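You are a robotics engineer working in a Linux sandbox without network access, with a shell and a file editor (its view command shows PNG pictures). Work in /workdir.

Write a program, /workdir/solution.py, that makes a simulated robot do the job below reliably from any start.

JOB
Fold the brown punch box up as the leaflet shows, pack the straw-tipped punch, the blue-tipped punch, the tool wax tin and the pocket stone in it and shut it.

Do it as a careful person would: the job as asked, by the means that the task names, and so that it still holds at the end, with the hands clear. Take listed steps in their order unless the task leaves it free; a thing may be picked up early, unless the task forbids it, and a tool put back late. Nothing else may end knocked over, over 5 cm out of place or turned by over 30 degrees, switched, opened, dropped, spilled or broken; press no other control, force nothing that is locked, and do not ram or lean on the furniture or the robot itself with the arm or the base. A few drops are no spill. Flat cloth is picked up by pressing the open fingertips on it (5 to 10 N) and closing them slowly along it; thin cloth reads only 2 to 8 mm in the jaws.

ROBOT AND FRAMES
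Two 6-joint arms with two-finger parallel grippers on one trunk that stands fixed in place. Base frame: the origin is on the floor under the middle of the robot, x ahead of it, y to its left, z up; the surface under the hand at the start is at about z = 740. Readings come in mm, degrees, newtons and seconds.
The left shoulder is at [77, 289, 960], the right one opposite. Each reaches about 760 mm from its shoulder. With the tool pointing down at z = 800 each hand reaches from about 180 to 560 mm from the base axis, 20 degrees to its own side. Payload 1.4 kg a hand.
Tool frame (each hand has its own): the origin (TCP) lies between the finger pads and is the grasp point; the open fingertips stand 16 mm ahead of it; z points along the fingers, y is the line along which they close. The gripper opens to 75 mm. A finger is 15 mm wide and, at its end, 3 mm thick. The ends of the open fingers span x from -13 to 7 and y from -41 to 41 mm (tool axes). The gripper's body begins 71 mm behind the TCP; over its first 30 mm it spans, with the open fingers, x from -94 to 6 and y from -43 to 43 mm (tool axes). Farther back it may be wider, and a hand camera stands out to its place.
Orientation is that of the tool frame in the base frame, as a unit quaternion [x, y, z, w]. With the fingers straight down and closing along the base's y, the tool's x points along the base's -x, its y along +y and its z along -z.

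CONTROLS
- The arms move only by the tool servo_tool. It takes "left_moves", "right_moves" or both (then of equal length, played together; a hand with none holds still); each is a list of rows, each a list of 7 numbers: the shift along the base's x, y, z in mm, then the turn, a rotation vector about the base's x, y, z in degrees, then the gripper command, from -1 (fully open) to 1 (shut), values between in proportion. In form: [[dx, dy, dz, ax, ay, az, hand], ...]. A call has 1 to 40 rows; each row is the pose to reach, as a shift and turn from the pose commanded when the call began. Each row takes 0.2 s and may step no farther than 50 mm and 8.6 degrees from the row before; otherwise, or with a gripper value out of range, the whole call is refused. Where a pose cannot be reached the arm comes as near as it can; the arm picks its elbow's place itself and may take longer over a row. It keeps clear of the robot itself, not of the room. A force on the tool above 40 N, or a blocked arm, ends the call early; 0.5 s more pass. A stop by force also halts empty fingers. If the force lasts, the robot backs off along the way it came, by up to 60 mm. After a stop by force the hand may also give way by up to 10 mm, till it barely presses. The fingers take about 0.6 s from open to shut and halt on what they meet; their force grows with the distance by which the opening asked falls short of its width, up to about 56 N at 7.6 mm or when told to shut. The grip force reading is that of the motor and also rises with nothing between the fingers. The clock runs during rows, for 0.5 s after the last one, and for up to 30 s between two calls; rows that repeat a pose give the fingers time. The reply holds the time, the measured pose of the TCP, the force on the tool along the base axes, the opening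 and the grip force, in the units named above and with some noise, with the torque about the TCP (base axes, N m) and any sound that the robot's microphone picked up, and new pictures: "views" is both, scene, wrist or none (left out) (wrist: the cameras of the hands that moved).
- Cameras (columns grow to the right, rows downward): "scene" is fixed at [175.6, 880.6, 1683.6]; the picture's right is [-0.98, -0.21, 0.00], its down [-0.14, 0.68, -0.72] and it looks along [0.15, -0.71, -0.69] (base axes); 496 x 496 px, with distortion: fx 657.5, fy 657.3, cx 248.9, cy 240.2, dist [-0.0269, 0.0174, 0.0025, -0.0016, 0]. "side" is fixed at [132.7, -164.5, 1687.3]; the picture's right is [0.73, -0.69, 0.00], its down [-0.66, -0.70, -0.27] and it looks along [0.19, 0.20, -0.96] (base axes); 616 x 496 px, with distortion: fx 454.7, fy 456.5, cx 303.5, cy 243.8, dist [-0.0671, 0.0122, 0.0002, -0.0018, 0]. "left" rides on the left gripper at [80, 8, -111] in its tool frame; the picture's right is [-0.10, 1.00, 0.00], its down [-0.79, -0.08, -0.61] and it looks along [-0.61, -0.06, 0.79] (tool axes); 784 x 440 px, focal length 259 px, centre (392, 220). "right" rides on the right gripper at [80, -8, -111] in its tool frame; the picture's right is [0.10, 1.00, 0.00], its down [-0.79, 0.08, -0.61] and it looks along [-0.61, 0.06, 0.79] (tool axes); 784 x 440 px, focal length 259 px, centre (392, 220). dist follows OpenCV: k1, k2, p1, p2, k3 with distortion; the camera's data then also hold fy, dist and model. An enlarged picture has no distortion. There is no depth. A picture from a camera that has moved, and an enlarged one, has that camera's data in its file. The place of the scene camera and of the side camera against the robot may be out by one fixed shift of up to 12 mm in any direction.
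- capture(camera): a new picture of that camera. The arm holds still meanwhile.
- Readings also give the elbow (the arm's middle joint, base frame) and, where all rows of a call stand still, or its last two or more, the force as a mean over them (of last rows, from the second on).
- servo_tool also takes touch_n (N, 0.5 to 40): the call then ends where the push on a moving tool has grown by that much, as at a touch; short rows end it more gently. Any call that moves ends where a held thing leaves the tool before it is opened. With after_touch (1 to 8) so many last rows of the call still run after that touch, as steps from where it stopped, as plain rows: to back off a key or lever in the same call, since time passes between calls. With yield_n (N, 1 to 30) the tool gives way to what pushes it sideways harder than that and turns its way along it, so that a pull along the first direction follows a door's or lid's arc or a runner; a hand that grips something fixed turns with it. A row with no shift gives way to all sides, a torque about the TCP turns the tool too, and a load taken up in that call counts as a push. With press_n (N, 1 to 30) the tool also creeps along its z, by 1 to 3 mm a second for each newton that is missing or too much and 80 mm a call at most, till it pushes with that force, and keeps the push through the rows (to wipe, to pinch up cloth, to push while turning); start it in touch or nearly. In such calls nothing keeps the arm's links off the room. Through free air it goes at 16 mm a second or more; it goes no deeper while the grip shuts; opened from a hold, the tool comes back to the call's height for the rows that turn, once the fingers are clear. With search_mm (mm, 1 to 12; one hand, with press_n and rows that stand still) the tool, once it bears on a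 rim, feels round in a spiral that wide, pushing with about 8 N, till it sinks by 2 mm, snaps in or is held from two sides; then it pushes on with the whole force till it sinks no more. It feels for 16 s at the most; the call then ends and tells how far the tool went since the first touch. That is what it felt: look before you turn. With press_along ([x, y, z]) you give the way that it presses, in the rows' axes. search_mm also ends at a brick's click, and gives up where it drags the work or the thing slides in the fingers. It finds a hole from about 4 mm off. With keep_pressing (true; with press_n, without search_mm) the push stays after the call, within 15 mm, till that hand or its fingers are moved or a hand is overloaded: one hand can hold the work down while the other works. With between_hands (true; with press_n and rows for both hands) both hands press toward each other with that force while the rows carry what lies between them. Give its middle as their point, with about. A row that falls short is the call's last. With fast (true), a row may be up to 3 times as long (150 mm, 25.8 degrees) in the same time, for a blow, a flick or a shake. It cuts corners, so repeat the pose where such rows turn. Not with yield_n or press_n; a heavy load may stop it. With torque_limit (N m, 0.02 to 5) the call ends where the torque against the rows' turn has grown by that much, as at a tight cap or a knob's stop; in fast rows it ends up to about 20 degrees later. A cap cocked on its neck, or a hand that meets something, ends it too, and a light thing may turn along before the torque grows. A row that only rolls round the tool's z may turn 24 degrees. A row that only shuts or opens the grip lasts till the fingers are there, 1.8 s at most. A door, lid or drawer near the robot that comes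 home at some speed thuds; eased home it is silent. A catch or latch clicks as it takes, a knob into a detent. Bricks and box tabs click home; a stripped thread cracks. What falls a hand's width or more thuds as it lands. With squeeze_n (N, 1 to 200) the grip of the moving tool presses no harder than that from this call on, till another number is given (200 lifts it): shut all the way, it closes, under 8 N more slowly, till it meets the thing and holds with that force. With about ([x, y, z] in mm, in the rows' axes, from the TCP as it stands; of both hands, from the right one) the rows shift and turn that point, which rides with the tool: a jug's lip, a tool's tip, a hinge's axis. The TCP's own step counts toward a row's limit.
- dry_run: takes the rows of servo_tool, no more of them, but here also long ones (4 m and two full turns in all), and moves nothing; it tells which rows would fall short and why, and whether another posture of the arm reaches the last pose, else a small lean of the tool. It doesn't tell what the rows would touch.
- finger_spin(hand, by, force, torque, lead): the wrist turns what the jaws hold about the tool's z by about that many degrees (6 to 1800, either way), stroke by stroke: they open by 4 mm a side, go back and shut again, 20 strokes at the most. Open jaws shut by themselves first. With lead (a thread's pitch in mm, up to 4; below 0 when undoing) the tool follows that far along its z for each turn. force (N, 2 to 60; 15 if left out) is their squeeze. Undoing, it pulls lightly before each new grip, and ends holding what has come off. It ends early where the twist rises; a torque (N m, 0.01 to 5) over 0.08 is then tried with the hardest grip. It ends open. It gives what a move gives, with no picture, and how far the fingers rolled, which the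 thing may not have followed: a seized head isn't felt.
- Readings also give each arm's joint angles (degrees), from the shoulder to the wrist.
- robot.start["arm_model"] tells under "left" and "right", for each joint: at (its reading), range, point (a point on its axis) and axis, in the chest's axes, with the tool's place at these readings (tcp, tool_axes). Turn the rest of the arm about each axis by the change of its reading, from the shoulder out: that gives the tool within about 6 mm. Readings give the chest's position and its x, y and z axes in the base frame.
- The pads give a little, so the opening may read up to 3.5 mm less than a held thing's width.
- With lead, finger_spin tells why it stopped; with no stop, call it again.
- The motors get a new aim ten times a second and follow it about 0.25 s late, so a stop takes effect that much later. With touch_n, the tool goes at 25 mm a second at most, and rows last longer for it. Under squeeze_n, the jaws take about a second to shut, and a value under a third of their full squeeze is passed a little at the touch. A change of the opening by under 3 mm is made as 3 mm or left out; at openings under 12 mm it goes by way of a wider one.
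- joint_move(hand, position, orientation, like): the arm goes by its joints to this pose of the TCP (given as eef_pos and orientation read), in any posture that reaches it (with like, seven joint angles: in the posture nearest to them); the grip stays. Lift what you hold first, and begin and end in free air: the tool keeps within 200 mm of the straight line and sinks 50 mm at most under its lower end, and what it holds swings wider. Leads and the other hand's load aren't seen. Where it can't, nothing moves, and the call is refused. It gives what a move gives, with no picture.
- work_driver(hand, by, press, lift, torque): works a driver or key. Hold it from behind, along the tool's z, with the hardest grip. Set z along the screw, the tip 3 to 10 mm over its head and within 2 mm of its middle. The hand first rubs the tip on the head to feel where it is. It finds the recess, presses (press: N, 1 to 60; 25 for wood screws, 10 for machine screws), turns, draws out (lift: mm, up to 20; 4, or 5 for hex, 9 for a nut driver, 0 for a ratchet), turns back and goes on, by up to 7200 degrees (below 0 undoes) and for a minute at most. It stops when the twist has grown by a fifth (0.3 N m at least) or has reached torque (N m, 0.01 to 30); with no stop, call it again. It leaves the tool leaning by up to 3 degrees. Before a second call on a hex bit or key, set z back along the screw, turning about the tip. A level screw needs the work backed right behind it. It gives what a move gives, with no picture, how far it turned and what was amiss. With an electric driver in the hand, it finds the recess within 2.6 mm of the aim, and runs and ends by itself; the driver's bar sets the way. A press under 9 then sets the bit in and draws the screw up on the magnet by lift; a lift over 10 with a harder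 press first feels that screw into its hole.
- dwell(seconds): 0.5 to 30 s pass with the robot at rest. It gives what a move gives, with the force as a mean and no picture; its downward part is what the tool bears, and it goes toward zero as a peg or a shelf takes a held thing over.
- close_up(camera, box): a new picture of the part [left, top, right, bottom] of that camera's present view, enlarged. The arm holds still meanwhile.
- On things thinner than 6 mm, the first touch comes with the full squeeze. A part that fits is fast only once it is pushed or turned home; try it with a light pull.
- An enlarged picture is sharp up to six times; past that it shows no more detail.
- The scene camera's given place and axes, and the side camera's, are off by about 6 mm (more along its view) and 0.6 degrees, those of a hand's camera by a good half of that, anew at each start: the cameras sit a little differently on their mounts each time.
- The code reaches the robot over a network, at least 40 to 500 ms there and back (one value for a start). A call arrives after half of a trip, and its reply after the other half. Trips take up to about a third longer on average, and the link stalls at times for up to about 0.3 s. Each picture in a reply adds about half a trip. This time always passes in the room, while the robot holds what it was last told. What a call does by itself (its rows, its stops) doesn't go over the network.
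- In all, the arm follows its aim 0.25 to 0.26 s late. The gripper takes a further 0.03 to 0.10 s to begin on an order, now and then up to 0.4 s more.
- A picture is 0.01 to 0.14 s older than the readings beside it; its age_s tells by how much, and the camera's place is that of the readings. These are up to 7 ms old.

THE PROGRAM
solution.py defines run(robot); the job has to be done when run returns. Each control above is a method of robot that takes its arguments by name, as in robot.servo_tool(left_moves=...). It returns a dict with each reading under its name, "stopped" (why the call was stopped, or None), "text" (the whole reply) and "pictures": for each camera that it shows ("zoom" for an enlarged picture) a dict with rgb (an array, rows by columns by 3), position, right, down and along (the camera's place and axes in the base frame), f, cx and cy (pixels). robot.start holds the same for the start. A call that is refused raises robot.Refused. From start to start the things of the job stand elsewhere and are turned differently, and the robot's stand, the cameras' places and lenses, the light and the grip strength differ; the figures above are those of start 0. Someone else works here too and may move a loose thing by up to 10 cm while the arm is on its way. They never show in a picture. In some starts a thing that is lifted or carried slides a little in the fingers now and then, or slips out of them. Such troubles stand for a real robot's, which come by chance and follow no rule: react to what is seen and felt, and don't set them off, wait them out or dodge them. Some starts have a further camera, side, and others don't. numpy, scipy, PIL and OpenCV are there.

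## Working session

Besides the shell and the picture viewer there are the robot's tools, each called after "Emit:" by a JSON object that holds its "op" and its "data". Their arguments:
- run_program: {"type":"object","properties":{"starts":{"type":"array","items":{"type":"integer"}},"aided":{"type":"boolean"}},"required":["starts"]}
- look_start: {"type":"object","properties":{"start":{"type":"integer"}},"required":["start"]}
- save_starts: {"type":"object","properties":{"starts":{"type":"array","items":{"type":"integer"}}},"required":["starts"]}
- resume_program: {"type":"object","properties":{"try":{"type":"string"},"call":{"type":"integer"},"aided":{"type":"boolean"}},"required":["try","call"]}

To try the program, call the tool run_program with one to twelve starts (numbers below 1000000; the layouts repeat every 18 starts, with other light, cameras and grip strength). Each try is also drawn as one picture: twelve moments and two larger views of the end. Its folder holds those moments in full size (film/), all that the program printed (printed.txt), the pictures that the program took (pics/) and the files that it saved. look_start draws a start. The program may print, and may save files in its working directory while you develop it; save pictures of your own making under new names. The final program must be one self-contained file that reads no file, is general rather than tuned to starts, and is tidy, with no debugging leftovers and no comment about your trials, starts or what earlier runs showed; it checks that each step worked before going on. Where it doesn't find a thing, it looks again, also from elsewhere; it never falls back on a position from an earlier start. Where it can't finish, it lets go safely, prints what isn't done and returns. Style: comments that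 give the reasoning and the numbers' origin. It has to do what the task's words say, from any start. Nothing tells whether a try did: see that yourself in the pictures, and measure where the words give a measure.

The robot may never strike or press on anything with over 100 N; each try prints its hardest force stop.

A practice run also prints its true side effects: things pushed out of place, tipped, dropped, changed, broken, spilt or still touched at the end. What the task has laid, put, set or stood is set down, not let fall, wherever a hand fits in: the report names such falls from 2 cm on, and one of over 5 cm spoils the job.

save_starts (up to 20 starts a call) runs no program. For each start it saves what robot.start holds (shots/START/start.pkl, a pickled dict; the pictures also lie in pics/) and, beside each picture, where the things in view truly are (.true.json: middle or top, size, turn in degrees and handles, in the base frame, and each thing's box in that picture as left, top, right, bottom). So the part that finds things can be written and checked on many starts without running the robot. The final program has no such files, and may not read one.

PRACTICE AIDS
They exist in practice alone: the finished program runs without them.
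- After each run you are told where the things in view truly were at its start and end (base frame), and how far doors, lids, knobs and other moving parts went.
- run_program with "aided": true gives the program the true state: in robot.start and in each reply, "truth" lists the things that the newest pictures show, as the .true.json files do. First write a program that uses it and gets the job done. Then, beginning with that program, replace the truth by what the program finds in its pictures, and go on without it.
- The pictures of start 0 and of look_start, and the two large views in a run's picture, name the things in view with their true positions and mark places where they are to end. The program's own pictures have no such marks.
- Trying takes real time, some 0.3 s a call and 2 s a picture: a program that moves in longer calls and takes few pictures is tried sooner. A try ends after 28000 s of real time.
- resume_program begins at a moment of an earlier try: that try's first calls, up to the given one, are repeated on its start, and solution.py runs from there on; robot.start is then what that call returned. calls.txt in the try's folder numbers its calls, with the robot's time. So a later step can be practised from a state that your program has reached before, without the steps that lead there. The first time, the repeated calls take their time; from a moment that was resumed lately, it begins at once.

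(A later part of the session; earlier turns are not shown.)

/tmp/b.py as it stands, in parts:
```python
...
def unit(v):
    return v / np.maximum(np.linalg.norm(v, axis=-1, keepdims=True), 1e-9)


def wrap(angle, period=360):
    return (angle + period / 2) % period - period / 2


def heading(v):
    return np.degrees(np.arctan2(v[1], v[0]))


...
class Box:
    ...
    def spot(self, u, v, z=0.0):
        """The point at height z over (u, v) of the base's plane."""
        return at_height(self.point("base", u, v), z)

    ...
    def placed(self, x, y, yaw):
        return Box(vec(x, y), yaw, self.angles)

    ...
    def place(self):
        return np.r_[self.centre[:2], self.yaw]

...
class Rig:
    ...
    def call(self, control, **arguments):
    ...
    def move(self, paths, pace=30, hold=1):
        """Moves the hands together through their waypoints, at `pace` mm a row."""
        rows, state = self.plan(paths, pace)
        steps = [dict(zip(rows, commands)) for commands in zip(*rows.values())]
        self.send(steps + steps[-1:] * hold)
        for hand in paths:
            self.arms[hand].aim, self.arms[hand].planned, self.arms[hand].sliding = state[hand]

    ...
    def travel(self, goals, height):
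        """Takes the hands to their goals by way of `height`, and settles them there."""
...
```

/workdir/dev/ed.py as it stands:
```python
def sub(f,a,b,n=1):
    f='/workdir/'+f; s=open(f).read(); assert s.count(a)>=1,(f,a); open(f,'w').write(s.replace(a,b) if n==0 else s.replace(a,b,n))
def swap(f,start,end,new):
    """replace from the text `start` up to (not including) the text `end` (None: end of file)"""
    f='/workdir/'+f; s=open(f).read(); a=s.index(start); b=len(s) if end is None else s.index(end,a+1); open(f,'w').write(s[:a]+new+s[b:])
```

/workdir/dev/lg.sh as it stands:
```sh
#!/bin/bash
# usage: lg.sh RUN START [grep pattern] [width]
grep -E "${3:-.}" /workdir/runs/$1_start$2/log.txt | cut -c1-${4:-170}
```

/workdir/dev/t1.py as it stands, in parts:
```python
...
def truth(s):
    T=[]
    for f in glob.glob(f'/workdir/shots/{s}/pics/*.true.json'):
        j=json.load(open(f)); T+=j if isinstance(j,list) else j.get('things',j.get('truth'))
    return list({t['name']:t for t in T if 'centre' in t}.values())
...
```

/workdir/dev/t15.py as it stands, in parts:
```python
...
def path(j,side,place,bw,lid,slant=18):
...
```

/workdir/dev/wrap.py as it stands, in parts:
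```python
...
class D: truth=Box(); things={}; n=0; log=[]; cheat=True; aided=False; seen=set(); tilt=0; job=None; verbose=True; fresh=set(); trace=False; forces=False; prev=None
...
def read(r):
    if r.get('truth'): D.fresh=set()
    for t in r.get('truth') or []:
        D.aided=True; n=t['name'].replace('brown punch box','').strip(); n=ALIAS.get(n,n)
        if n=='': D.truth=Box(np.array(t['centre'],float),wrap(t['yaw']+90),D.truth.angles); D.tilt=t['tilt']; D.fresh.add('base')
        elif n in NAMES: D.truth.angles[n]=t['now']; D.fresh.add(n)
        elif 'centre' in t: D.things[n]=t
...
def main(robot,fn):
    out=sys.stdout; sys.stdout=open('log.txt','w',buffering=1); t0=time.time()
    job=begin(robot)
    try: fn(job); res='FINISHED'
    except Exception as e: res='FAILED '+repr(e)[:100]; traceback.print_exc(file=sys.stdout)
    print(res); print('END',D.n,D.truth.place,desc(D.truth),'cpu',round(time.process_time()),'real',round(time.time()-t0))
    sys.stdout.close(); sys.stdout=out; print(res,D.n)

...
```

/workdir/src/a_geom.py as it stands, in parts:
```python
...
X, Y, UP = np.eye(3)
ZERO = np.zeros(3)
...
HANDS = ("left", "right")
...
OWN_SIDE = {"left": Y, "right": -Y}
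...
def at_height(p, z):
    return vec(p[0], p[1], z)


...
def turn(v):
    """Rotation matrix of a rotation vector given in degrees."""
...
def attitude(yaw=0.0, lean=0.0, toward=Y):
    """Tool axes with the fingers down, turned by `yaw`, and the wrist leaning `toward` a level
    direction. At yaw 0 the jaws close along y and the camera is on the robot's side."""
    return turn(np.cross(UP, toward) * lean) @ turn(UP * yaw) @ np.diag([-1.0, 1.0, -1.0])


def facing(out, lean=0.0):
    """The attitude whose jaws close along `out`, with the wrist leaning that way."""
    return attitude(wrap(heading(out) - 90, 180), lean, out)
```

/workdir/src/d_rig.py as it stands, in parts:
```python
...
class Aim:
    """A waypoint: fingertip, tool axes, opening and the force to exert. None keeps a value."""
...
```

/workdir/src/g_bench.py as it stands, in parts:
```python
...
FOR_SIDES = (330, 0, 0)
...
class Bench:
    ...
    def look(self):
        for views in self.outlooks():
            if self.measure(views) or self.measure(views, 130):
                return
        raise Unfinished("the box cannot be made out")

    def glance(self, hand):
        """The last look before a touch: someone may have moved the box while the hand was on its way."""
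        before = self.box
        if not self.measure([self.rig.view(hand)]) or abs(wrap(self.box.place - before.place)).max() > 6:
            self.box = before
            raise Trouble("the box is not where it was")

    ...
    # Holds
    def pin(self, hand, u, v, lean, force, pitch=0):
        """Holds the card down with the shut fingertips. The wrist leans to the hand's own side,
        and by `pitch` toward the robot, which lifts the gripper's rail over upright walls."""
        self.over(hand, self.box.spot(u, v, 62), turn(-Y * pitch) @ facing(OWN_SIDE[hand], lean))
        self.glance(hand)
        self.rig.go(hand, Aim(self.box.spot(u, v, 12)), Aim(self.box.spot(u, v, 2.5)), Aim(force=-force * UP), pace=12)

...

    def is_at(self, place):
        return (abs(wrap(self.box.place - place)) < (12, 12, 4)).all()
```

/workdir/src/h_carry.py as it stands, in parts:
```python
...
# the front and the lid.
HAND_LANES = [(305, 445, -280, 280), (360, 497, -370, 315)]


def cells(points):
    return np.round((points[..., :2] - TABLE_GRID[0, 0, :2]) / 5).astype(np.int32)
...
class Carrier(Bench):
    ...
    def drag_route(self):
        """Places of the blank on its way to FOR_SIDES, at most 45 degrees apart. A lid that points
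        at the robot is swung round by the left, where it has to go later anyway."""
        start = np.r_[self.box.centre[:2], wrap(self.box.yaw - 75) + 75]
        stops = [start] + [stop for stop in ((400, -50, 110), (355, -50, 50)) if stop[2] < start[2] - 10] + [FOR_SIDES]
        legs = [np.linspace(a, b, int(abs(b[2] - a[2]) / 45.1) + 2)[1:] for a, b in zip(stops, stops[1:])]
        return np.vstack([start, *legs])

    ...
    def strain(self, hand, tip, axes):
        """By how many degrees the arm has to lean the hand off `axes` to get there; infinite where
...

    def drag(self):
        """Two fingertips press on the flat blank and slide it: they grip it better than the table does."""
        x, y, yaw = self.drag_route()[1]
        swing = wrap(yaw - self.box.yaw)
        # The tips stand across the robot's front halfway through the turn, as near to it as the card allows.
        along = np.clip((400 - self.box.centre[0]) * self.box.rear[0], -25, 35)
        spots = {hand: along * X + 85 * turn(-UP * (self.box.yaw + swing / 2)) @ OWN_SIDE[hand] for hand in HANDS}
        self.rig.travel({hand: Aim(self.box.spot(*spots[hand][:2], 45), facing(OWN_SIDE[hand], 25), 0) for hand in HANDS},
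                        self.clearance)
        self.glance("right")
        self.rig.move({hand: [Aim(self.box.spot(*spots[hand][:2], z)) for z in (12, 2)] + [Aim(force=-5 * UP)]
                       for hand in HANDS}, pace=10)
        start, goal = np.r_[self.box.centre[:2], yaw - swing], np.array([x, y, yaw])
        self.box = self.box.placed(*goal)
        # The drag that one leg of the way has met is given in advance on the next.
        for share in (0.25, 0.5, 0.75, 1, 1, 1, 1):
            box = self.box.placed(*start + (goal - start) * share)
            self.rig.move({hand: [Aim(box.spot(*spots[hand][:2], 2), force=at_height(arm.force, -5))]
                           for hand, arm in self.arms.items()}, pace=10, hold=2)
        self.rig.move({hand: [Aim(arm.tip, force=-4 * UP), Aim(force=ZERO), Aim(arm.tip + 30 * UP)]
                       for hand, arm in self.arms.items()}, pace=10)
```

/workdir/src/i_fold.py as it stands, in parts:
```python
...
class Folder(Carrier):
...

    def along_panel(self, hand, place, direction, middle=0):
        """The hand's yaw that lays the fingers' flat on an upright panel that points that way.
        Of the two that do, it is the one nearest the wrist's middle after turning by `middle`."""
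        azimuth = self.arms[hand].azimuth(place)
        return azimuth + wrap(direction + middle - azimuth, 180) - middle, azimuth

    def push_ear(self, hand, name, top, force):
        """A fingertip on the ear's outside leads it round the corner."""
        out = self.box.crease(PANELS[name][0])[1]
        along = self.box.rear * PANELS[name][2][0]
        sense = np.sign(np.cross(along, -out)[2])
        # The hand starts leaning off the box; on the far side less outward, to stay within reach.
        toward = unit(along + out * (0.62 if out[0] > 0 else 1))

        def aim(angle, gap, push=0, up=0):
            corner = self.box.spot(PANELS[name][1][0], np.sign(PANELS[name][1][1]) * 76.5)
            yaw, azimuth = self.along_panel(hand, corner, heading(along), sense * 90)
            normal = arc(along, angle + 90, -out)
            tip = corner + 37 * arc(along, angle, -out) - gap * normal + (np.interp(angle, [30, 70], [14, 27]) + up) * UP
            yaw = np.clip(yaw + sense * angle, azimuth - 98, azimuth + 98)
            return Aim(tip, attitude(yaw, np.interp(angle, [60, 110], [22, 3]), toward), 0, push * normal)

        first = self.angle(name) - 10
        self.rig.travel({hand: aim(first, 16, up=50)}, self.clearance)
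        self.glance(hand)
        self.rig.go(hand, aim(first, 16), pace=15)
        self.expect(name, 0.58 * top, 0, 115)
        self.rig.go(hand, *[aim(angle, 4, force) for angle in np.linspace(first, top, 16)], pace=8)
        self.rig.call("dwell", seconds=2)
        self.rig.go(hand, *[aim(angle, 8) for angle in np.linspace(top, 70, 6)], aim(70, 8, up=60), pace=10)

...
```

```bash
cd /workdir; cat src/a_geom.py | sed -n 1,83p; cat > solution.py <<'F'
import sys; sys.path[:0]=['/workdir/dev']
from wrap import *
def drag(self,swing,shift,axes,opening,press,span=85,along=0):
    spots = {hand: along * X + span * turn(-UP * (self.box.yaw + swing / 2)) @ OWN_SIDE[hand] for hand in HANDS}
    self.rig.travel({hand: Aim(self.box.spot(*spots[hand][:2], 45), axes(hand), opening) for hand in HANDS}, 50)
    self.rig.move({hand: [Aim(self.box.spot(*spots[hand][:2], z)) for z in (12, 2)] + [Aim(force=-press * UP)] for hand in HANDS}, pace=10)
    def show():
        self.rig.call('capture',camera='scene'); tr=D.truth
        print(' ',tr.place,' | '.join(f"{h[0]} loc {(a.tip+self.off*[1,1,0]-tr.centre*[1,1,0])@turn(UP*tr.yaw)} F {a.force}" for h,a in self.arms.items()))
    show()
    start=self.box.place; goal=start+np.r_[shift,swing]
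    self.box = self.box.placed(*goal)
    for share in (0.25, 0.5, 0.75, 1, 1):
        box = self.box.placed(*start + (goal - start) * share)
        self.rig.move({hand: [Aim(box.spot(*spots[hand][:2], 2), force=at_height(arm.force, -press))] for hand, arm in self.arms.items()}, pace=10, hold=2)
        if share in (.5,1): show()
    self.rig.move({hand: [Aim(arm.tip, force=-4 * UP), Aim(force=ZERO), Aim(arm.tip + 30 * UP)] for hand, arm in self.arms.items()}, pace=10)
    print('goal',goal+np.r_[self.off[:2],0])
    self.box=Box(D.truth.centre-self.off,D.truth.yaw,D.truth.angles)
def f(job):
    print('vertical'); drag(job,-40,(-20,0),lambda h:attitude(),0,5)
    print('pitch'); drag(job,40,(20,0),lambda h:attitude(0,15,-X),0,5)
    print('open'); drag(job,-40,(-20,0),lambda h:attitude(),20,5)
    print('wide'); drag(job,40,(20,0),lambda h:facing(OWN_SIDE[h],25),0,5,130,10)
def run(robot): main(robot,f)
F
```

```text
import re
from functools import partial
from itertools import product

import cv2
import numpy as np
from scipy.linalg import block_diag
from scipy.spatial.transform import Rotation

# ----------------------------------------------------------------------------------------------
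# Geometry. Lengths are in mm, angles in degrees, forces in N. Positions are in the base frame,
# except that heights count from the table top.
# ----------------------------------------------------------------------------------------------
X, Y, UP = np.eye(3)
ZERO = np.zeros(3)
TABLE_TOP = 740.0 * UP
HANDS = ("left", "right")
OTHER = {"left": "right", "right": "left"}
OWN_SIDE = {"left": Y, "right": -Y}


class Trouble(Exception):
    """A step did not go as planned; the caller frees the hands, looks and tries again."""


def vec(x, y, z=0.0):
    return np.array([x, y, z], float)


def unit(v):
    return v / np.maximum(np.linalg.norm(v, axis=-1, keepdims=True), 1e-9)


def wrap(angle, period=360):
    return (angle + period / 2) % period - period / 2


def heading(v):
    return np.degrees(np.arctan2(v[1], v[0]))


def arc(start, angle, toward=UP):
    """The direction that lies `angle` from `start` on the way to the perpendicular `toward`."""
    return start * np.cos(np.radians(angle)) + toward * np.sin(np.radians(angle))


def bearing(angle):
    return arc(X, angle, Y)


def at_height(p, z):
    return vec(p[0], p[1], z)


def crossing(v):
    """The matrix that takes the cross product of v with what it is applied to."""
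    return np.array([[0, -v[2], v[1]], [v[2], 0, -v[0]], [-v[1], v[0], 0]])


def turn(v):
    """Rotation matrix of a rotation vector given in degrees."""
    angle = np.sqrt(v @ v)
    if angle < 1e-9:
        return np.eye(3)
    k = crossing(v) / angle
    return np.eye(3) + np.sin(np.radians(angle)) * k + (1 - np.cos(np.radians(angle))) * k @ k


def turn_of(R):
    return Rotation.from_matrix(R).as_rotvec(degrees=True)


def attitude(yaw=0.0, lean=0.0, toward=Y):
    """Tool axes with the fingers down, turned by `yaw`, and the wrist leaning `toward` a level
    direction. At yaw 0 the jaws close along y and the camera is on the robot's side."""
    return turn(np.cross(UP, toward) * lean) @ turn(UP * yaw) @ np.diag([-1.0, 1.0, -1.0])


def facing(out, lean=0.0):
    """The attitude whose jaws close along `out`, with the wrist leaning that way."""
    return attitude(wrap(heading(out) - 90, 180), lean, out)
```

Emit:
{"op": "resume_program", "data": {"try": "073_start5", "call": 168, "aided": true}}

```text
start 5: the program ran to its end; ended at 307 s after 55 calls; force stops 0; side effects: none; picture: runs/075_start5/film.png
truly, at the start (base frame, mm): brown punch box middle [508.0, -148.0, 741.0], turned 55.0 degrees; straw-tipped punch middle [411.0, 84.0, 749.0], turned 12.0 degrees; brown punch box inside top [506.0, -147.0, 743.0], turned 55.0 degrees; blue-tipped punch middle [547.0, 95.0, 748.0], turned -145.0 degrees; tool wax tin middle [525.0, -419.0, 749.0], turned 170.0 degrees; pocket stone middle [440.0, -368.0, 748.0], turned 64.0 degrees; folded blue t-shirt middle [540.0, 458.0, 769.0], turned -89.0 degrees; folded blue t-shirt middle [536.0, 448.0, 749.0], turned -91.0 degrees; brown punch box right lid wing middle [418.0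, 22.0, 741.0], turned to 0.0 degrees (shut 90.0, open 0.0)
truly, at the end (base frame, mm): brown punch box middle [414.0, -68.0, 742.0], turned 14.0 degrees; straw-tipped punch middle [585.0, 212.0, 749.0], turned 89.0 degrees; brown punch box inside top [414.0, -66.0, 743.0], turned 14.0 degrees; blue-tipped punch middle [540.0, 234.0, 748.0], turned -91.0 degrees; tool wax tin middle [525.0, -419.0, 749.0], turned 170.0 degrees; pocket stone middle [439.0, -396.0, 748.0], turned -1.0 degrees; brown punch box lid middle [374.0, 96.0, 741.0], turned to 0.0 degrees (shut 90.0, open 0.0); brown punch box inner wall middle [447.0, -202.0, 742.0], turned to 0.2 degrees (shut 90.0, open 0.0); brown punch box wall top middle [441.0, -177.0, 742.0], turned to -0.1 degrees (shut 90.0, open 0.0); brown punch box front wall middle [435.0, -152.0, 742.0], turned to -0.0 degrees (shut 90.0, open 0.0); brown punch box back wall middle [394.0, 16.0, 742.0], turned to -0.0 degrees (shut 90.0, open 0.0); brown punch box right front ear middle [532.0, -131.0, 742.0], turned to 0.2 degrees (shut 90.0, open 0.0); brown punch box left lid wing middle [288.0, 77.0, 742.0], turned to 0.5 degrees (shut 90.0, open 0.0); brown punch box right lid wing middle [460.0, 119.0, 742.0], turned to 0.4 degrees (shut 90.0, open 0.0); brown punch box lid flap middle [356.0, 170.0, 742.0], turned to 0.3 degrees (shut 90.0, open 0.0); brown punch box left back ear middle [298.0, -8.0, 742.0], turned to 0.2 degrees (shut 90.0, open 0.0)
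truly, parts that move: brown punch box right lid wing turns from 90 (shut) to 0 (open) degrees: 0 at the start, 0 to 0.4 on the way, 0.4 at the end; brown punch box lid turns from 90 (shut) to 0 (open) degrees: 0 at the start, 0 to 0 on the way, 0 at the end; brown punch box wall top turns from 90 (shut) to 0 (open) degrees: 0.3 at the start, -0.1 to 0.5 on the way, -0.1 at the end; brown punch box inner wall turns from 90 (shut) to 0 (open) degrees: 0.1 at the start, 0.1 to 0.2 on the way, 0.2 at the end; brown punch box front wall turns from 90 (shut) to 0 (open) degrees: -0 at the start, -0.1 to -0 on the way, -0 at the end; brown punch box lid flap turns from 90 (shut) to 0 (open) degrees: 0 at the start, 0 to 0.3 on the way, 0.3 at the end; brown punch box left lid wing turns from 90 (shut) to 0 (open) degrees: 0.4 at the start, 0.3 to 0.5 on the way, 0.5 at the end; brown punch box back wall turns from 90 (shut) to 0 (open) degrees: -0 at the start, -0 to -0 on the way, -0 at the end
FINISHED 223
```

```bash
cd /workdir; cat runs/075_start5/log.txt | cut -c1-200
```

```text
vertical
  [397. -61.  92.] l loc [82.7 26.3  2.4] F [-0.1 -0.1 -3.9] | r loc [-82.3 -26.3   2.2] F [-0.   0.2 -5.2]
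  [396. -59.  88.] l loc [85.6 23.   2.6] F [ 1.9  0.4 -3.8] | r loc [-83.3  -6.4   3.1] F [-2.7 -0.2 -4.7]
  [396. -61.  80.] l loc [87.   7.4  2.5] F [ 2.5 -0.9 -4.5] | r loc [-90.3  35.3   3.1] F [-2.8  0.3 -6.3]
  [397. -62.  80.] l loc [85.9  3.8  2.6] F [ 2.1 -1.5 -5.1] | r loc [-89.7  37.9   2.9] F [-2.5  0.6 -6.3]
goal [377. -61.  52.]
pitch
  [397. -62.  80.] l loc [ 82.7 -14.9   4.5] F [ 0.3 -0.1 -6.3] | r loc [-83.1  15.    3.8] F [ 0.3  0.1 -6.4]
  [404. -62.  85.] l loc [80.9 -7.   5.4] F [-1.6  0.3 -5.3] | r loc [-83.9 -18.3   4.6] F [ 2.5 -0.3 -6.2]
  [406. -63.  91.] l loc [78.5 11.4  5.5] F [-2.9 -0.1 -5.9] | r loc [-74.3 -59.6   6.1] F [ 1.6 -0.2 -3.9]
  [405. -63.  91.] l loc [78.3 12.   5.6] F [-3.2 -0.1 -5.9] | r loc [-74.5 -60.1   4.4] F [-0.7 -0.5 -3.5]
goal [417. -62. 120.]
open
  [404. -63.  91.] l loc [80.8 28.1  2.8] F [-0. -0. -5.] | r loc [-80.8 -27.1   2.3] F [ 0.   0.  -4.9]
  [404. -62.  88.] l loc [84.5 23.9  2.8] F [ 2.1  0.4 -4.9] | r loc [-82.9  -3.2   3. ] F [-2.6 -0.5 -4.7]
  [405. -66.  79.] l loc [86.6  9.5  2.9] F [ 2.5 -0.6 -5.5] | r loc [-86.4  34.3   2.9] F [-2.9 -0.2 -4.8]
  [405. -66.  79.] l loc [86.4  9.3  2.7] F [ 2.5 -1.2 -6. ] | r loc [-86.3  34.4   2.7] F [-2.9 -0.1 -4.7]
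goal [384. -63.  51.]
wide
  [405. -66.  79.] l loc [138.9 -21.6   2.6] F [-0.2  0.  -4.8] | r loc [-119.2   19.5    2.3] F [-0.   0.2 -4.7]
  [411. -65.  89.] l loc [140.8  -7.    4. ] F [-2.5  0.8 -4.6] | r loc [-122.9   -1.3    2.5] F [ 2.7  0.1 -5.4]
  [414. -68. 103.] l loc [141.3   7.8   4.4] F [-2.7 -0.5 -4.4] | r loc [-122.1  -25.3    2.4] F [ 2.5  0.8 -4.7]
  [414. -68. 104.] l loc [140.7   6.2   4. ] F [-2.6 -0.6 -3.8] | r loc [-122.3  -24.7    2.4] F [ 2.3  1.2 -5.2]
goal [425. -66. 119.]
FINISHED
END 223 [414. -68. 104.]  cpu 2 real 89
```

```bash
cd /workdir; cat dev/ed.py; python3 - <<'F'
import sys; sys.path.insert(0,'dev')
from ed import *
f='src/h_carry.py'
s=open(f).read()
i=s.index('    def drag(self):')
s=s[:i]+'''    def clamp_aims(self, clamp, place, gap=3, z=0, force=0, middle=0):
        """Both fingertips, `gap` outside the edges of the blank at `place`, squeezing it with `force`."""
        box, aims = self.box.placed(*place), {}
        for hand, point, opposite in zip(HANDS, clamp, clamp[::-1]):
            out = unit(box.spot(*point) - box.spot(*opposite))
            tip = box.spot(*point, z) + gap * out
            yaw = self.along_panel(hand, tip, heading(out) - 90, middle)[0]
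            aims[hand] = Aim(tip, attitude(yaw), 0, -force * (out + 0.8 * UP))
        return aims

    def drag(self):
        """Two fingertips on the table clamp the flat blank by opposite edges and slide it one leg
        of its way. Pressing on top would not do: card grips the table about as well as a finger."""
        start, goal = self.drag_route()[:2]

        def aims(clamp, place, *touch):
            return self.clamp_aims(clamp, place, *touch, middle=(start[2] + goal[2]) / 2 - place[2])

        def awkwardness(clamp):
            ends = [aims(clamp, place) for place in (start, goal)]
            return max(max(0, abs(aim.tip[0] - 400) - 110) + 3 * self.strain(hand, aim.tip, aim.axes)
                       + max(0, 120 - (end["left"].tip - end["right"].tip)[1])
                       for end in ends for hand, aim in end.items())

        def through(*stages, **options):
            self.rig.move({hand: [aims(clamp, *stage)[hand] for stage in stages] for hand in HANDS}, **options)

        clamp = min([*CLAMPS, *CLAMPS[:, ::-1]], key=awkwardness)
        self.rig.travel(aims(clamp, start, 12, 45), self.clearance)
        self.glance("right")
        start = self.drag_route()[0]
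        through((start, 12, 10), (start, 12, 0, 0), (start, 3, 0, 4), pace=8, hold=2)
        through(*[(place, 3, 0, 4) for place in np.linspace(start, goal, 6)[1:]], pace=10, hold=2)
        # The table's friction holds the fingertips back, so they aim past the goal by what is missing.
        asked = goal
        for _ in range(3):
            left, right = (arm.tip for arm in self.arms.values())
            yaw = heading(left - right) - heading(clamp[0] - clamp[1])
            self.box = Box((left + right) / 2 - turn(UP * yaw) @ vec(*clamp.mean(0)), yaw)
            asked = asked + wrap(goal - self.box.place)
            through((asked, 3, 0, 4), pace=10, hold=2)
        self.box = self.box.placed(*goal)
        self.rig.move({hand: [Aim(arm.tip + 2 * UP, force=ZERO), Aim(arm.tip + 30 * UP + 8 * unit(arm.tip - self.arms[OTHER[hand]].tip))]
                       for hand, arm in self.arms.items()}, pace=10)
'''
s=s.replace('''HAND_LANES = [(305, 445, -280, 280), (360, 497, -370, 315)]
''','''HAND_LANES = [(305, 445, -280, 280), (360, 497, -370, 315)]
# Pairs of opposite points (u, v) on the flat blank's cut edges: at its sides, and at its ends.
CLAMPS = np.array([((u, 120), (u, -120)) for u in (0, -75, 75)] + [((264, v), (-159, v)) for v in (0, -40, 40)])
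''')
s=s.replace("if stop[2] < start[2] - 10]","if stop[2] < start[2] - 15]").replace("at most 45 degrees apart","at most 60 degrees apart").replace("/ 45.1) + 2","/ 65) + 2")
open(f,'w').write(s)
f='src/i_fold.py'
s=open(f).read()
i=s.index('    def along_panel'); j=s.index('    def push_ear')
ap=s[i:j]; s=s[:i]+s[j:]; open(f,'w').write(s)
f='src/g_bench.py'
s=open(f).read()
i=s.index('    def pin(self'); s=s[:i]+ap+s[i:]; open(f,'w').write(s)
F
cat > solution.py <<'F'
import sys; sys.path[:0]=['/workdir/dev']
from wrap import *
def f(job):
    mv=job.rig.move
    def move(paths,**k):
        mv(paths,**k)
        if sys._getframe(1).f_code.co_name in('drag','through'):
            job.rig.call('capture',camera='scene'); tr=D.truth
            print(' ',tr.place-np.r_[job.off[:2],0],' | '.join(f"{h[0]} loc {(a.tip+job.off*[1,1,0]-tr.centre*[1,1,0])@turn(UP*tr.yaw)} F {a.force}" for h,a in job.arms.items()))
    job.rig.move=move
    for i in range(6):
        print(job.box.place, job.drag_route()[1]); job.drag(); job.look()
        if job.is_at(FOR_SIDES): break
def run(robot): main(robot,f)
F
```

```text
def sub(f,a,b,n=1):
    f='/workdir/'+f; s=open(f).read(); assert s.count(a)>=1,(f,a); open(f,'w').write(s.replace(a,b) if n==0 else s.replace(a,b,n))
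def swap(f,start,end,new):
    """replace from the text `start` up to (not including) the text `end` (None: end of file)"""
    f='/workdir/'+f; s=open(f).read(); a=s.index(start); b=len(s) if end is None else s.index(end,a+1); open(f,'w').write(s[:a]+new+s[b:])
```

Emit:
{"op": "resume_program", "data": {"try": "073_start5", "call": 95, "aided": true}}

```text
start 5: the program ran to its end; ended at 239 s after 63 calls; force stops 0; side effects: none; picture: runs/076_start5/film.png
truly, at the start (base frame, mm): brown punch box middle [508.0, -148.0, 741.0], turned 55.0 degrees; straw-tipped punch middle [411.0, 84.0, 749.0], turned 12.0 degrees; brown punch box inside top [506.0, -147.0, 743.0], turned 55.0 degrees; blue-tipped punch middle [547.0, 95.0, 748.0], turned -145.0 degrees; tool wax tin middle [525.0, -419.0, 749.0], turned 170.0 degrees; pocket stone middle [440.0, -368.0, 748.0], turned 64.0 degrees; folded blue t-shirt middle [540.0, 458.0, 769.0], turned -89.0 degrees; folded blue t-shirt middle [536.0, 448.0, 749.0], turned -91.0 degrees; brown punch box right lid wing middle [418.0, 22.0, 741.0], turned to 0.0 degrees (shut 90.0, open 0.0)
truly, at the end (base frame, mm): brown punch box middle [337.0, -2.0, 742.0], turned -94.0 degrees; straw-tipped punch middle [585.0, 212.0, 749.0], turned 89.0 degrees; brown punch box inside top [339.0, -2.0, 743.0], turned -94.0 degrees; blue-tipped punch middle [540.0, 234.0, 748.0], turned -91.0 degrees; tool wax tin middle [525.0, -419.0, 749.0], turned 170.0 degrees; pocket stone middle [439.0, -396.0, 748.0], turned -1.0 degrees; brown punch box left side middle [344.0, 97.0, 742.0], turned to -0.1 degrees (shut 90.0, open 0.0); brown punch box right side middle [330.0, -101.0, 742.0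], turned to 0.0 degrees (shut 90.0, open 0.0); brown punch box right back ear middle [416.0, -107.0, 742.0], turned to -0.0 degrees (shut 90.0, open 0.0); brown punch box left back ear middle [430.0, 91.0, 742.0], turned to -0.0 degrees (shut 90.0, open 0.0); brown punch box left front ear middle [255.0, 103.0, 742.0], turned to 0.0 degrees (shut 90.0, open 0.0); brown punch box right front ear middle [241.0, -94.0, 742.0], turned to 0.1 degrees (shut 90.0, open 0.0); brown punch box right lid wing middle [502.0, -103.0, 742.0], turned to 0.1 degrees (shut 90.0, open 0.0); brown punch box back wall middle [424.0, -8.0, 742.0], turned to -0.0 degrees (shut 90.0, open 0.0); brown punch box left lid wing middle [514.0, 74.0, 742.0], turned to 0.0 degrees (shut 90.0, open 0.0); brown punch box front wall middle [251.0, 4.0, 742.0], turned to 0.2 degrees (shut 90.0, open 0.0)
truly, parts that move: brown punch box right lid wing turns from 90 (shut) to 0 (open) degrees: 0 at the start, 0 to 0.1 on the way, 0.1 at the end; brown punch box left back ear turns from 90 (shut) to 0 (open) degrees: 0 at the start, 0 to 0.1 on the way, -0 at the end; brown punch box left side turns from 90 (shut) to 0 (open) degrees: -0 at the start, -0.1 to 0.1 on the way, -0.1 at the end; brown punch box back wall turns from 90 (shut) to 0 (open) degrees: -0 at the start, -0.1 to -0 on the way, -0 at the end; brown punch box left lid wing turns from 90 (shut) to 0 (open) degrees: 0 at the start, 0 to 0 on the way, 0 at the end; brown punch box right back ear turns from 90 (shut) to 0 (open) degrees: 0 at the start, -0.1 to 0.4 on the way, -0 at the end; brown punch box lid turns from 90 (shut) to 0 (open) degrees: -0 at the start, -0 to 0.5 on the way, 0 at the end; brown punch box lid flap turns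 from 90 (shut) to 0 (open) degrees: 0 at the start, 0 to 0 on the way, -0 at the end
FINISHED 158
```

```bash
cd /workdir; cat runs/076_start5/log.txt | cut -c1-200
```

```text
[ 503.2 -140.9  146. ] [400. -50. 110.]
  99 drag/glance ok n178 0.89 d[-2.7  8.   1.2] 
  [ 507.2 -138.5  145. ] l loc [  76.8 -116.8    0.9] F [-2.4 -2.7 -2.4] | r loc [ 70.6 121.5  -1. ] F [ 1.7  2.5 -2.2]
  [401.2 -58.5 107. ] l loc [  76.4 -120.3    1.4] F [-3.7  0.3 -4.8] | r loc [ 54.5 127.3  -0.1] F [ 1.8  4.1 -1.5]
  [393.2 -46.5 104. ] l loc [  79.4 -118.1    0.9] F [-3.5  1.  -3.7] | r loc [ 52.6 128.5   0.1] F [ 2.1  4.3 -0.8]
  [392.2 -44.5 104. ] l loc [  80.4 -119.7    0.9] F [-3.4  1.1 -3.7] | r loc [ 53.1 127.7   0.2] F [ 2.7  4.4 -1.8]
  [392.2 -42.5 104. ] l loc [  80.4 -118.7    0.2] F [-3.1  1.1 -3.2] | r loc [ 53.  127.9   0.3] F [ 3.1  4.3 -2.5]
  [390.2 -40.5 104. ] l loc [  79.2 -127.8   30.4] F [ 0.3  0.2 -1.1] | r loc [ 48.1 134.9  30.1] F [-0.3  0.2  1.3]
  116 f/look ok n478 0.94 d[-5.4  4.6  0.6] 
[388.6 -43.4 104.6] [355. -50.  50.]
  120 drag/glance ok n182 0.98 d[-4.9  3.7  0.5] 
  [390.2 -40.5 103. ] l loc [264.  -28.    0.4] F [ 1.2 -3.4 -2.7] | r loc [-162.9  -43.    -0.7] F [-1.   3.5 -2.5]
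  [342.2 -40.5  57. ] l loc [262.1 -38.8   0.2] F [ 1.3 -6.6 -3.9] | r loc [-165.8  -41.7   -0.2] F [ 2.   3.8 -1.2]
  [348.2 -43.5  52. ] l loc [263.4 -37.1   0.3] F [ 3.  -7.9 -7.7] | r loc [-165.8  -42.5   -0.6] F [ 2.6  4.4 -3.4]
  [353.2 -45.5  50. ] l loc [263.6 -39.7  -0.9] F [ 3.1 -8.2 -6.2] | r loc [-166.4  -41.6   -0.5] F [ 3.   4.3 -2.1]
  [361.2 -49.5  48. ] l loc [262.1 -36.8  -1.2] F [ 3.6 -7.2 -9.3] | r loc [-166.5  -39.5   -0.9] F [ 3.3  4.1 -2.1]
  [359.2 -51.5  47. ] l loc [272.9 -28.9  35.6] F [ 1.  -0.4 -2.7] | r loc [-170.2  -44.    31.1] F [-0.   0.8 -0.9]
  137 f/look ok n494 0.96 d[-7.3  5.8  1.4] 
[355.7 -53.2  48.4] [330.   0.   0.]
  141 drag/glance ok n165 0.97 d[-4.5  3.4  1.2] 
  [360.2 -52.5  47. ] l loc [ 70.4 123.2   0.8] F [ 2.8 -2.9 -3.5] | r loc [  74.9 -120.3    0.7] F [-2.3  2.2 -6.1]
  [329.2 -13.5  14. ] l loc [ 72.6 122.4   1.2] F [ 3.7 -3.  -3.4] | r loc [  72.2 -123.4    0.5] F [-2.4  3.2 -1.9]
  [328.2  -0.5   2. ] l loc [ 69.2 122.9   0.9] F [ 3.5 -4.1 -2.1] | r loc [  73.5 -121.8   -0.1] F [-1.9  3.9 -2.3]
  [329.2   3.5  -1. ] l loc [ 71.1 120.7   1.2] F [ 3.4 -4.4 -2.1] | r loc [  71.3 -123.7   -0.1] F [-1.1  4.1 -2.8]
  [333.2   5.5  -4. ] l loc [ 71.3 120.7   0.9] F [ 2.6 -4.4 -2.4] | r loc [  73.1 -122.8   -0. ] F [-0.5  4.  -2.5]
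  [333.2   5.5  -4. ] l loc [ 70.1 130.7  28.8] F [-0.1 -0.1  2.2] | r loc [  77.  -132.6   31.2] F [-0.4  0.8 -1.1]
  158 f/look ok n421 0.96 d[-8.4  5.7  1. ] 
FINISHED
END 158 [337.  -2.  -4.]  cpu 9 real 99
```

```bash
cd /workdir; python3 - <<'F'
import sys; sys.path.insert(0,'dev')
from ed import *
swap('src/h_carry.py','    def clamp_aims',None,'''    def drag(self):
        """Two fingertips on the table clamp the flat blank by opposite edges and slide it one leg
        of its way. Pressing on top would not do: card grips the table about as well as a finger."""
        start, goal = self.drag_route()[:2]

        def aims(clamp, place, gap=3, z=0, force=4):
            box, both = self.box.placed(*place), {}
            for hand, point, opposite in zip(HANDS, clamp, clamp[::-1]):
                out = unit(box.spot(*point) - box.spot(*opposite))
                tip = box.spot(*point, z) + gap * out
                yaw = self.along_panel(hand, tip, heading(out) - 90, (start[2] + goal[2]) / 2 - place[2])[0]
                both[hand] = Aim(tip, attitude(yaw), 0, -force * (out + 0.7 * UP))
            return both

        def awkwardness(clamp):
            """Upright hands work best from x = 290 to 510, and with the left one well to the left."""
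            return max(max(0, abs(aim.tip[0] - 400) - 110) + 3 * self.strain(hand, aim.tip, aim.axes)
                       + max(0, 120 - (both["left"].tip - both["right"].tip)[1])
                       for both in (aims(clamp, start), aims(clamp, goal)) for hand, aim in both.items())

        def through(*stages):
            self.rig.move({hand: [aims(clamp, *stage)[hand] for stage in stages] for hand in HANDS}, pace=9, hold=2)

        clamp = min([*CLAMPS, *CLAMPS[:, ::-1]], key=awkwardness)
        self.rig.travel(aims(clamp, start, 12, 45, 0), self.clearance)
        self.glance("right")
        start, asked = self.drag_route()[0], goal
        through((start, 12, 10, 0), (start, 12, 0, 0), (start,))
        through(*[(place,) for place in np.linspace(start, goal, 6)[1:]])
        # The table's friction holds the fingertips back, so they aim past the goal by what is missing.
        for _ in range(4):
            left, right = (arm.tip for arm in self.arms.values())
            yaw = heading(left - right) - heading(clamp[0] - clamp[1])
            self.box = Box((left + right) / 2 - turn(UP * yaw) @ vec(*clamp.mean(0)), yaw)
            if self.is_at(goal, 0.5):
                break
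            asked = asked + 0.7 * wrap(goal - self.box.place)
            through((asked,))
        self.rig.move({hand: [Aim(arm.tip + 2 * UP, force=ZERO), Aim(arm.tip + 30 * UP)] for hand, arm in self.arms.items()}, pace=10)
''')
sub('src/g_bench.py','''    def is_at(self, place):
        return (abs(wrap(self.box.place - place)) < (12, 12, 4)).all()''','''    def is_at(self, place, slack=1.0):
        return (abs(wrap(self.box.place - place)) < slack * vec(12, 12, 4)).all()''')
sub('src/h_carry.py','at most 60 degrees apart','at most 65 degrees apart')
F
for s in 0 1 2 3 4 6 7 9 10 11; do echo "== $s moves: $(dev/lg.sh 073 $s 'MARK moving' | wc -l)"; dev/lg.sh 073 $s '!!|trying|FAIL |CHEAT|#[1-9]' 170 | grep -v 'MARK moving' | grep -v -E 'heard.*click' | grep -v 'FAIL.*CHEAT POSE'; done
```

```text
== 0 moves: 4
  219 push_ear/glance ok n318 0.90 d[-5.7 -3.6  0.1] lfe=-37-4 rbe=90+12 CHEAT
  625 persist/look ok n662 0.84 d[-6.8 -3.4  0.2] bw=87+1 l=96-9 f=84-14 CHEAT
== 1 moves: 10
clearing the bench: the tool wax tin is not between the fingers; trying again
  256 persist/look ok n270 0.51 d[-16.6   1.9  -2.5] rs=0+4 CHEAT POSE
== 2 moves: 6
clearing the bench: the blue-tipped punch is not where it was; trying again
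  203 raise_side/glance ok n125 0.74 d[-4.6 -1.1 -0.4] ls=37+10 CHEAT
  275 push_ear/glance ok n191 0.71 d[-1.7  2.6  0.5] rfe=82+12 CHEAT
  624 persist/look ok n702 0.97 d[-2.9 -0.8  0.4] bw=87+1 l=94-7 f=85-21 CHEAT
== 3 moves: 5
  239 persist/look ok n586 0.78 d[-5.   1.9  0.2] ls=83+9 lfe=-41-5 lbe=97+5 rbe=87+6 CHEAT
  596 persist/look ok n699 0.93 d[-4.2  2.1  0.8] bw=87+3 l=96-10 f=84-26 rbe=89-6 CHEAT
== 4 moves: 5
  192 persist/look ok n575 0.92 d[-4.7  6.3  1.1] ls=94-0 lfe=-39-10 lbe=-39-0 CHEAT
folding the back ears: the box is not where it was; trying again
MARK folding the back ears #1 call 229 t 449.0
  266 persist/look ok n509 0.69 d[-3.8  6.3  0.8] ls=81+8 lfe=82-10 CHEAT
  608 persist/look ok n675 0.91 d[-3.3  7.4  0.9] bw=87+1 l=96-9 f=84-20 rbe=89-5 CHEAT
== 6 moves: 9
  317 push_ear/glance ok n323 0.89 d[ 7.  -0.8  0.7] rbe=93+9 CHEAT
  327 persist/look ok n565 0.77 d[ 5.5 -0.1  0.4] ls=83+10 lfe=-41-4 lbe=99+5 CHEAT
  711 persist/look ok n671 0.88 d[ 6.1 -0.4 -0.4] bw=87+4 l=96-10 f=84-16 CHEAT
== 7 moves: 6
  192 persist/look ok n555 0.95 d[-6.3 -2.9 -0.3] ls=93-0 lfe=-39-10 lbe=-39-1 CHEAT
  592 persist/look ok n715 0.94 d[-5.9 -2.4 -0.4] bw=87+4 l=96-10 f=84-15 rbe=89-5 CHEAT
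== 9 moves: 14
  404 push_ear/glance ok n334 0.91 d[ 9.  -2.2  0.4] rbe=87+15 CHEAT
  413 persist/look ok n588 0.77 d[ 6.6 -2.7  0.3] ls=83+10 lbe=93+4 CHEAT
  775 persist/look ok n784 0.96 d[ 7.2 -1.4  0. ] bw=87+1 l=96-9 f=84-18 rbe=89-5 CHEAT
== 10 moves: 7
  242 push_ear/glance ok n321 0.88 d[-2.4 -0.6 -0.1] lfe=-38-4 rbe=90+13 CHEAT
  250 persist/look ok n558 0.74 d[-3.7  0.9 -0.3] ls=82+10 lbe=95+5 CHEAT
  298 pinch/glance ok n174 0.72 d[-2.5 -1.6 -0.8] ls=92+10 CHEAT
packing the straw-tipped punch: the straw-tipped punch is not where it was; trying again
MARK packing the straw-tipped punch #1 call 480 t 978.2
  669 persist/look ok n686 0.92 d[-2.6  0.4  0.3] bw=87+2 l=96-10 f=84-18 rbe=89-6 CHEAT
== 11 moves: 6
  375 pinch/glance ok n135 0.68 d[ 5.7 15.1  1.5]  CHEAT POSE
folding the left wing: the box is not where it was; trying again
MARK folding the left wing #1 call 386 t 754.6
folding the left wing: the box is not where it was; trying again
MARK folding the left wing #2 call 407 t 794.9
  417 pinch/glance ok n129 0.75 d[ 4.4 16.6  1.5]  CHEAT POSE
  670 persist/look ok n716 0.95 d[0.2 5.9 1. ] bw=87+2 l=95-9 f=84-19 lbe=89+5 rbe=89-4 CHEAT
```

```bash
cd /workdir; dev/lg.sh 073 11 . 170 | sed -n '/folding the left wing #0/,/folding the right wing #0/p'; echo; dev/lg.sh 073 1 . 190 | head -22; echo;  dev/lg.sh 073 2 . 190 | head -22; echo; dev/lg.sh 073 10 . 190 | sed -n '/packing the straw-tipped punch #0/,/packing the blue/p';  dev/lg.sh 073 4 . 190 | sed -n '/back ears #0/,/front ears #0/p'
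```

```text
MARK folding the left wing #0 call 366 t 714.5
  369 pinch/glance ok n220 0.80 d[5.7 5.2 1. ] 
  375 pinch/glance ok n135 0.68 d[ 5.7 15.1  1.5]  CHEAT POSE
folding the left wing: the box is not where it was; trying again
  385 persist/look ok n504 0.78 d[1.7 7.5 0.8] 
MARK folding the left wing #1 call 386 t 754.6
  388 pinch/glance ok n227 0.84 d[1.7 6.8 0.8] 
  396 pinch/glance ok n147 0.84 d[ 4.7 14.   1.7] 
folding the left wing: the box is not where it was; trying again
  406 persist/look ok n490 0.77 d[0.8 8.2 1. ] 
MARK folding the left wing #2 call 407 t 794.9
  410 pinch/glance ok n189 0.83 d[1.9 6.  1. ] 
  417 pinch/glance ok n129 0.75 d[ 4.4 16.6  1.5]  CHEAT POSE
  433 persist/look ok n556 0.80 d[1.7 8.8 0.7] lw=90+5
MARK folding the right wing #0 call 434 t 851.3

CAL 21 [ 433.   -45.  -148.8] [-10.    3.    0.2] [-0.1 -0.3  0.4  2.4  1.6  1.9] [ 0.3 -0.4  0.7 -0.2  0.2 -0. ]
  carry 35 blue-tipped punch left [452.6 236.5   8.5] 326 ([465.0, 229.0, 748.0], -28.0) -> [(array([515., 265.,   0.]), 90)]
  sight 37 pick blue-t True 0.94 [-2.3  0.3]
  sight 50 clear_bench blue-t True 0.92 [-1.7  3.9]
  carry 53 pocket stone right [ 441.6 -237.1    8. ] 91 ([450.0, -241.0, 748.0], -89.0) -> [(array([ 515., -250.,    0.]), 90)]
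  sight 55 pick pocket True 1.00 [2.8 1.6]
  sight 66 clear_bench pocket True 1.00 [2.8 1.4]
  carry 69 tool wax tin right [ 351.5 -373.     9. ] 0 ([358.0, -374.0, 749.0], 83.0) -> [(array([ 330., -375.,    0.]), None)]
  sight 72 pick tool w True 1.00 [4.3 0.8]
clearing the bench: the tool wax tin is not between the fingers; trying again
  sight 83 find tool w False 0.00 [ 352.4 -370.2    9. ]
  sight 87 find tool w False 0.00 [ 352.4 -370.2    9. ]
  sight 89 find tool w True 1.00 [ 8.3 -7. ]
  carry 91 straw-tipped punch left [232.1 229.7   9.5] 260 ([244.0, 222.0, 749.0], -102.0) -> [(array([340., 335.,   0.]), 0)]
  sight 93 pick straw- True 0.97 [-0.3 -0.4]
  sight 105 clear_bench straw- True 0.95 [2.4 0.7]
  109 do/look ok n415 0.96 d[-9.8  3.8  0.4] 
MARK raising the right side #0 call 110 t 173.5
MARK moving the box #0 call 111 t 174.6
  113 drag/glance ok n187 0.88 d[-9.1  2.5  0.1] 
  125 persist/look ok n447 0.94 d[-11.    2.6   0. ] 
MARK moving the box #1 call 126 t 195.0

CAL 22 [403.6 -71.3  -3.7] [-4.4  0.7  0.3] [-0.1 -0.1  0.4  0.3  0.6 -1.3] [ 0.2 -0.7  0.3 -0.8  1.  -1.6]
  carry 36 blue-tipped punch left [617.6 100.1   8.5] 4 ([622.0, 100.0, 748.0], 5.0) -> [(array([530., 245.,   0.]), 90)]
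  sight 39 pick blue-t False 0.41 [617.6 100.1   8.5]
clearing the bench: the blue-tipped punch is not where it was; trying again
  sight 46 find blue-t True 0.49 [-4.6  1.2]
  carry 48 blue-tipped punch left [613.  101.9   8.5] 3 ([622.0, 100.0, 748.0], 5.0) -> [(array([530., 245.,   0.]), 90)]
  sight 52 pick blue-t True 0.78 [-0.7  2. ]
  sight 67 clear_bench blue-t True 0.95 [-0.2 -0.1]
  carry 70 straw-tipped punch left [447.3 143.4   9.5] 216 ([448.0, 144.0, 749.0], -144.0) -> [(array([445., 335.,   0.]), 0)]
  sight 73 pick straw- True 0.96 [ 2.3 -0.3]
  sight 86 clear_bench straw- True 0.96 [3.3 0.9]
  carry 89 tool wax tin right [ 414.  -289.5    9. ] 0 ([414.0, -290.0, 749.0], -63.0) -> [(array([ 330., -310.,    0.]), None)]
  sight 93 pick tool w True 1.00 [4.1 0.6]
  sight 105 clear_bench tool w True 1.00 [4.4 1.9]
  110 do/look ok n422 0.92 d[-5.   0.9  0.2] 
MARK raising the right side #0 call 111 t 180.4
MARK moving the box #0 call 112 t 181.6
  115 drag/glance ok n179 0.90 d[-4.1  0.2  0.1] 
  128 persist/look ok n437 0.94 d[-3.1 -0.5  0.5] 
  131 pin/glance ok n147 0.81 d[-3.  -0.1  0.8] 
  135 pry/glance ok n133 0.84 d[-4.2 -1.   0.7] 
  148 raise_side/glance ok n145 0.86 d[-4.5 -1.1  0.8] rs=46+1

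MARK packing the straw-tipped punch #0 call 443 t 914.4
MARK moving the box #0 call 444 t 915.7
  447 pinch/glance ok n218 0.79 d[-2.6  1.2 -0.1] l=7+5
  457 persist/look ok n556 0.81 d[-1.5  0.4 -0.2] 
  sight 460 find straw- False 0.15 [275.5 244.3   9.5]
  sight 465 find straw- True 0.57 [ 395.6 -227.3]
  carry 466 straw-tipped punch right [668.6  17.    9.5] 138 ([277.0, 243.0, 749.0], -90.0) -> [(array([413.5, -34.7,   3. ]), np.float64(119.82950321808241))]
  sight 470 pick straw- False 0.00 [668.6  17.    9.5]
packing the straw-tipped punch: the straw-tipped punch is not where it was; trying again
  479 persist/look FAIL n90 0.13 d[10.5 21.4 -8.2]  CHEAT POSE
MARK packing the straw-tipped punch #1 call 480 t 978.2
MARK moving the box #0 call 481 t 979.5
  487 pinch/glance ok n233 0.85 d[-4.   1.7 -0.2] 
  498 persist/look ok n571 0.83 d[-2.8  0.8  0.4] 
  sight 501 find straw- False 0.16 [668.6  17.    9.5]
  sight 506 find straw- False 0.05 [668.6  17.    9.5]
  sight 508 find straw- True 0.78 [7.8 1.7]
  carry 511 straw-tipped punch left [280.8 246.    9.5] 269 ([277.0, 243.0, 749.0], -90.0) -> [(array([412.9, -33.9,   3. ]), np.float64(120.40110084244316))]
  sight 515 pick straw- True 0.95 [1.6 0.2]
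  sight 528 pack_thing straw- True 0.94 [ 2.5 -1.1]
  532 persist/look ok n559 0.81 d[-2.1 -0.2  0.3] 
MARK packing the blue-tipped punch #0 call 533 t 1064.1
MARK folding the back ears #0 call 193 t 367.9
MARK moving the box #0 call 194 t 369.2
  197 pinch/glance ok n185 0.77 d[-5.3  7.9  0.9] 
  207 persist/look ok n574 0.87 d[-2.8  5.7  0.7] ls=93+5
  210 pin/glance ok n281 0.81 d[-1.8  5.3  0.5] 
  213 push_ear/glance ok n217 0.72 d[2.6 4.7 0.8] 
  221 push_ear/glance ok n319 0.92 d[-3.5  5.1  0.8] rbe=89+5
folding the back ears: the box is not where it was; trying again
  228 persist/look ok n630 0.91 d[-2.8  6.9  0.7] 
MARK folding the back ears #1 call 229 t 449.0
  231 pin/glance ok n267 0.79 d[-1.6  5.3  0.3] 
  234 push_ear/glance ok n330 0.94 d[-2.7  4.9  1. ] 
  244 persist/look ok n524 0.75 d[-2.5  7.   0.8] ls=82+5 lbe=100+2
MARK folding the front ears #0 call 245 t 490.1
```

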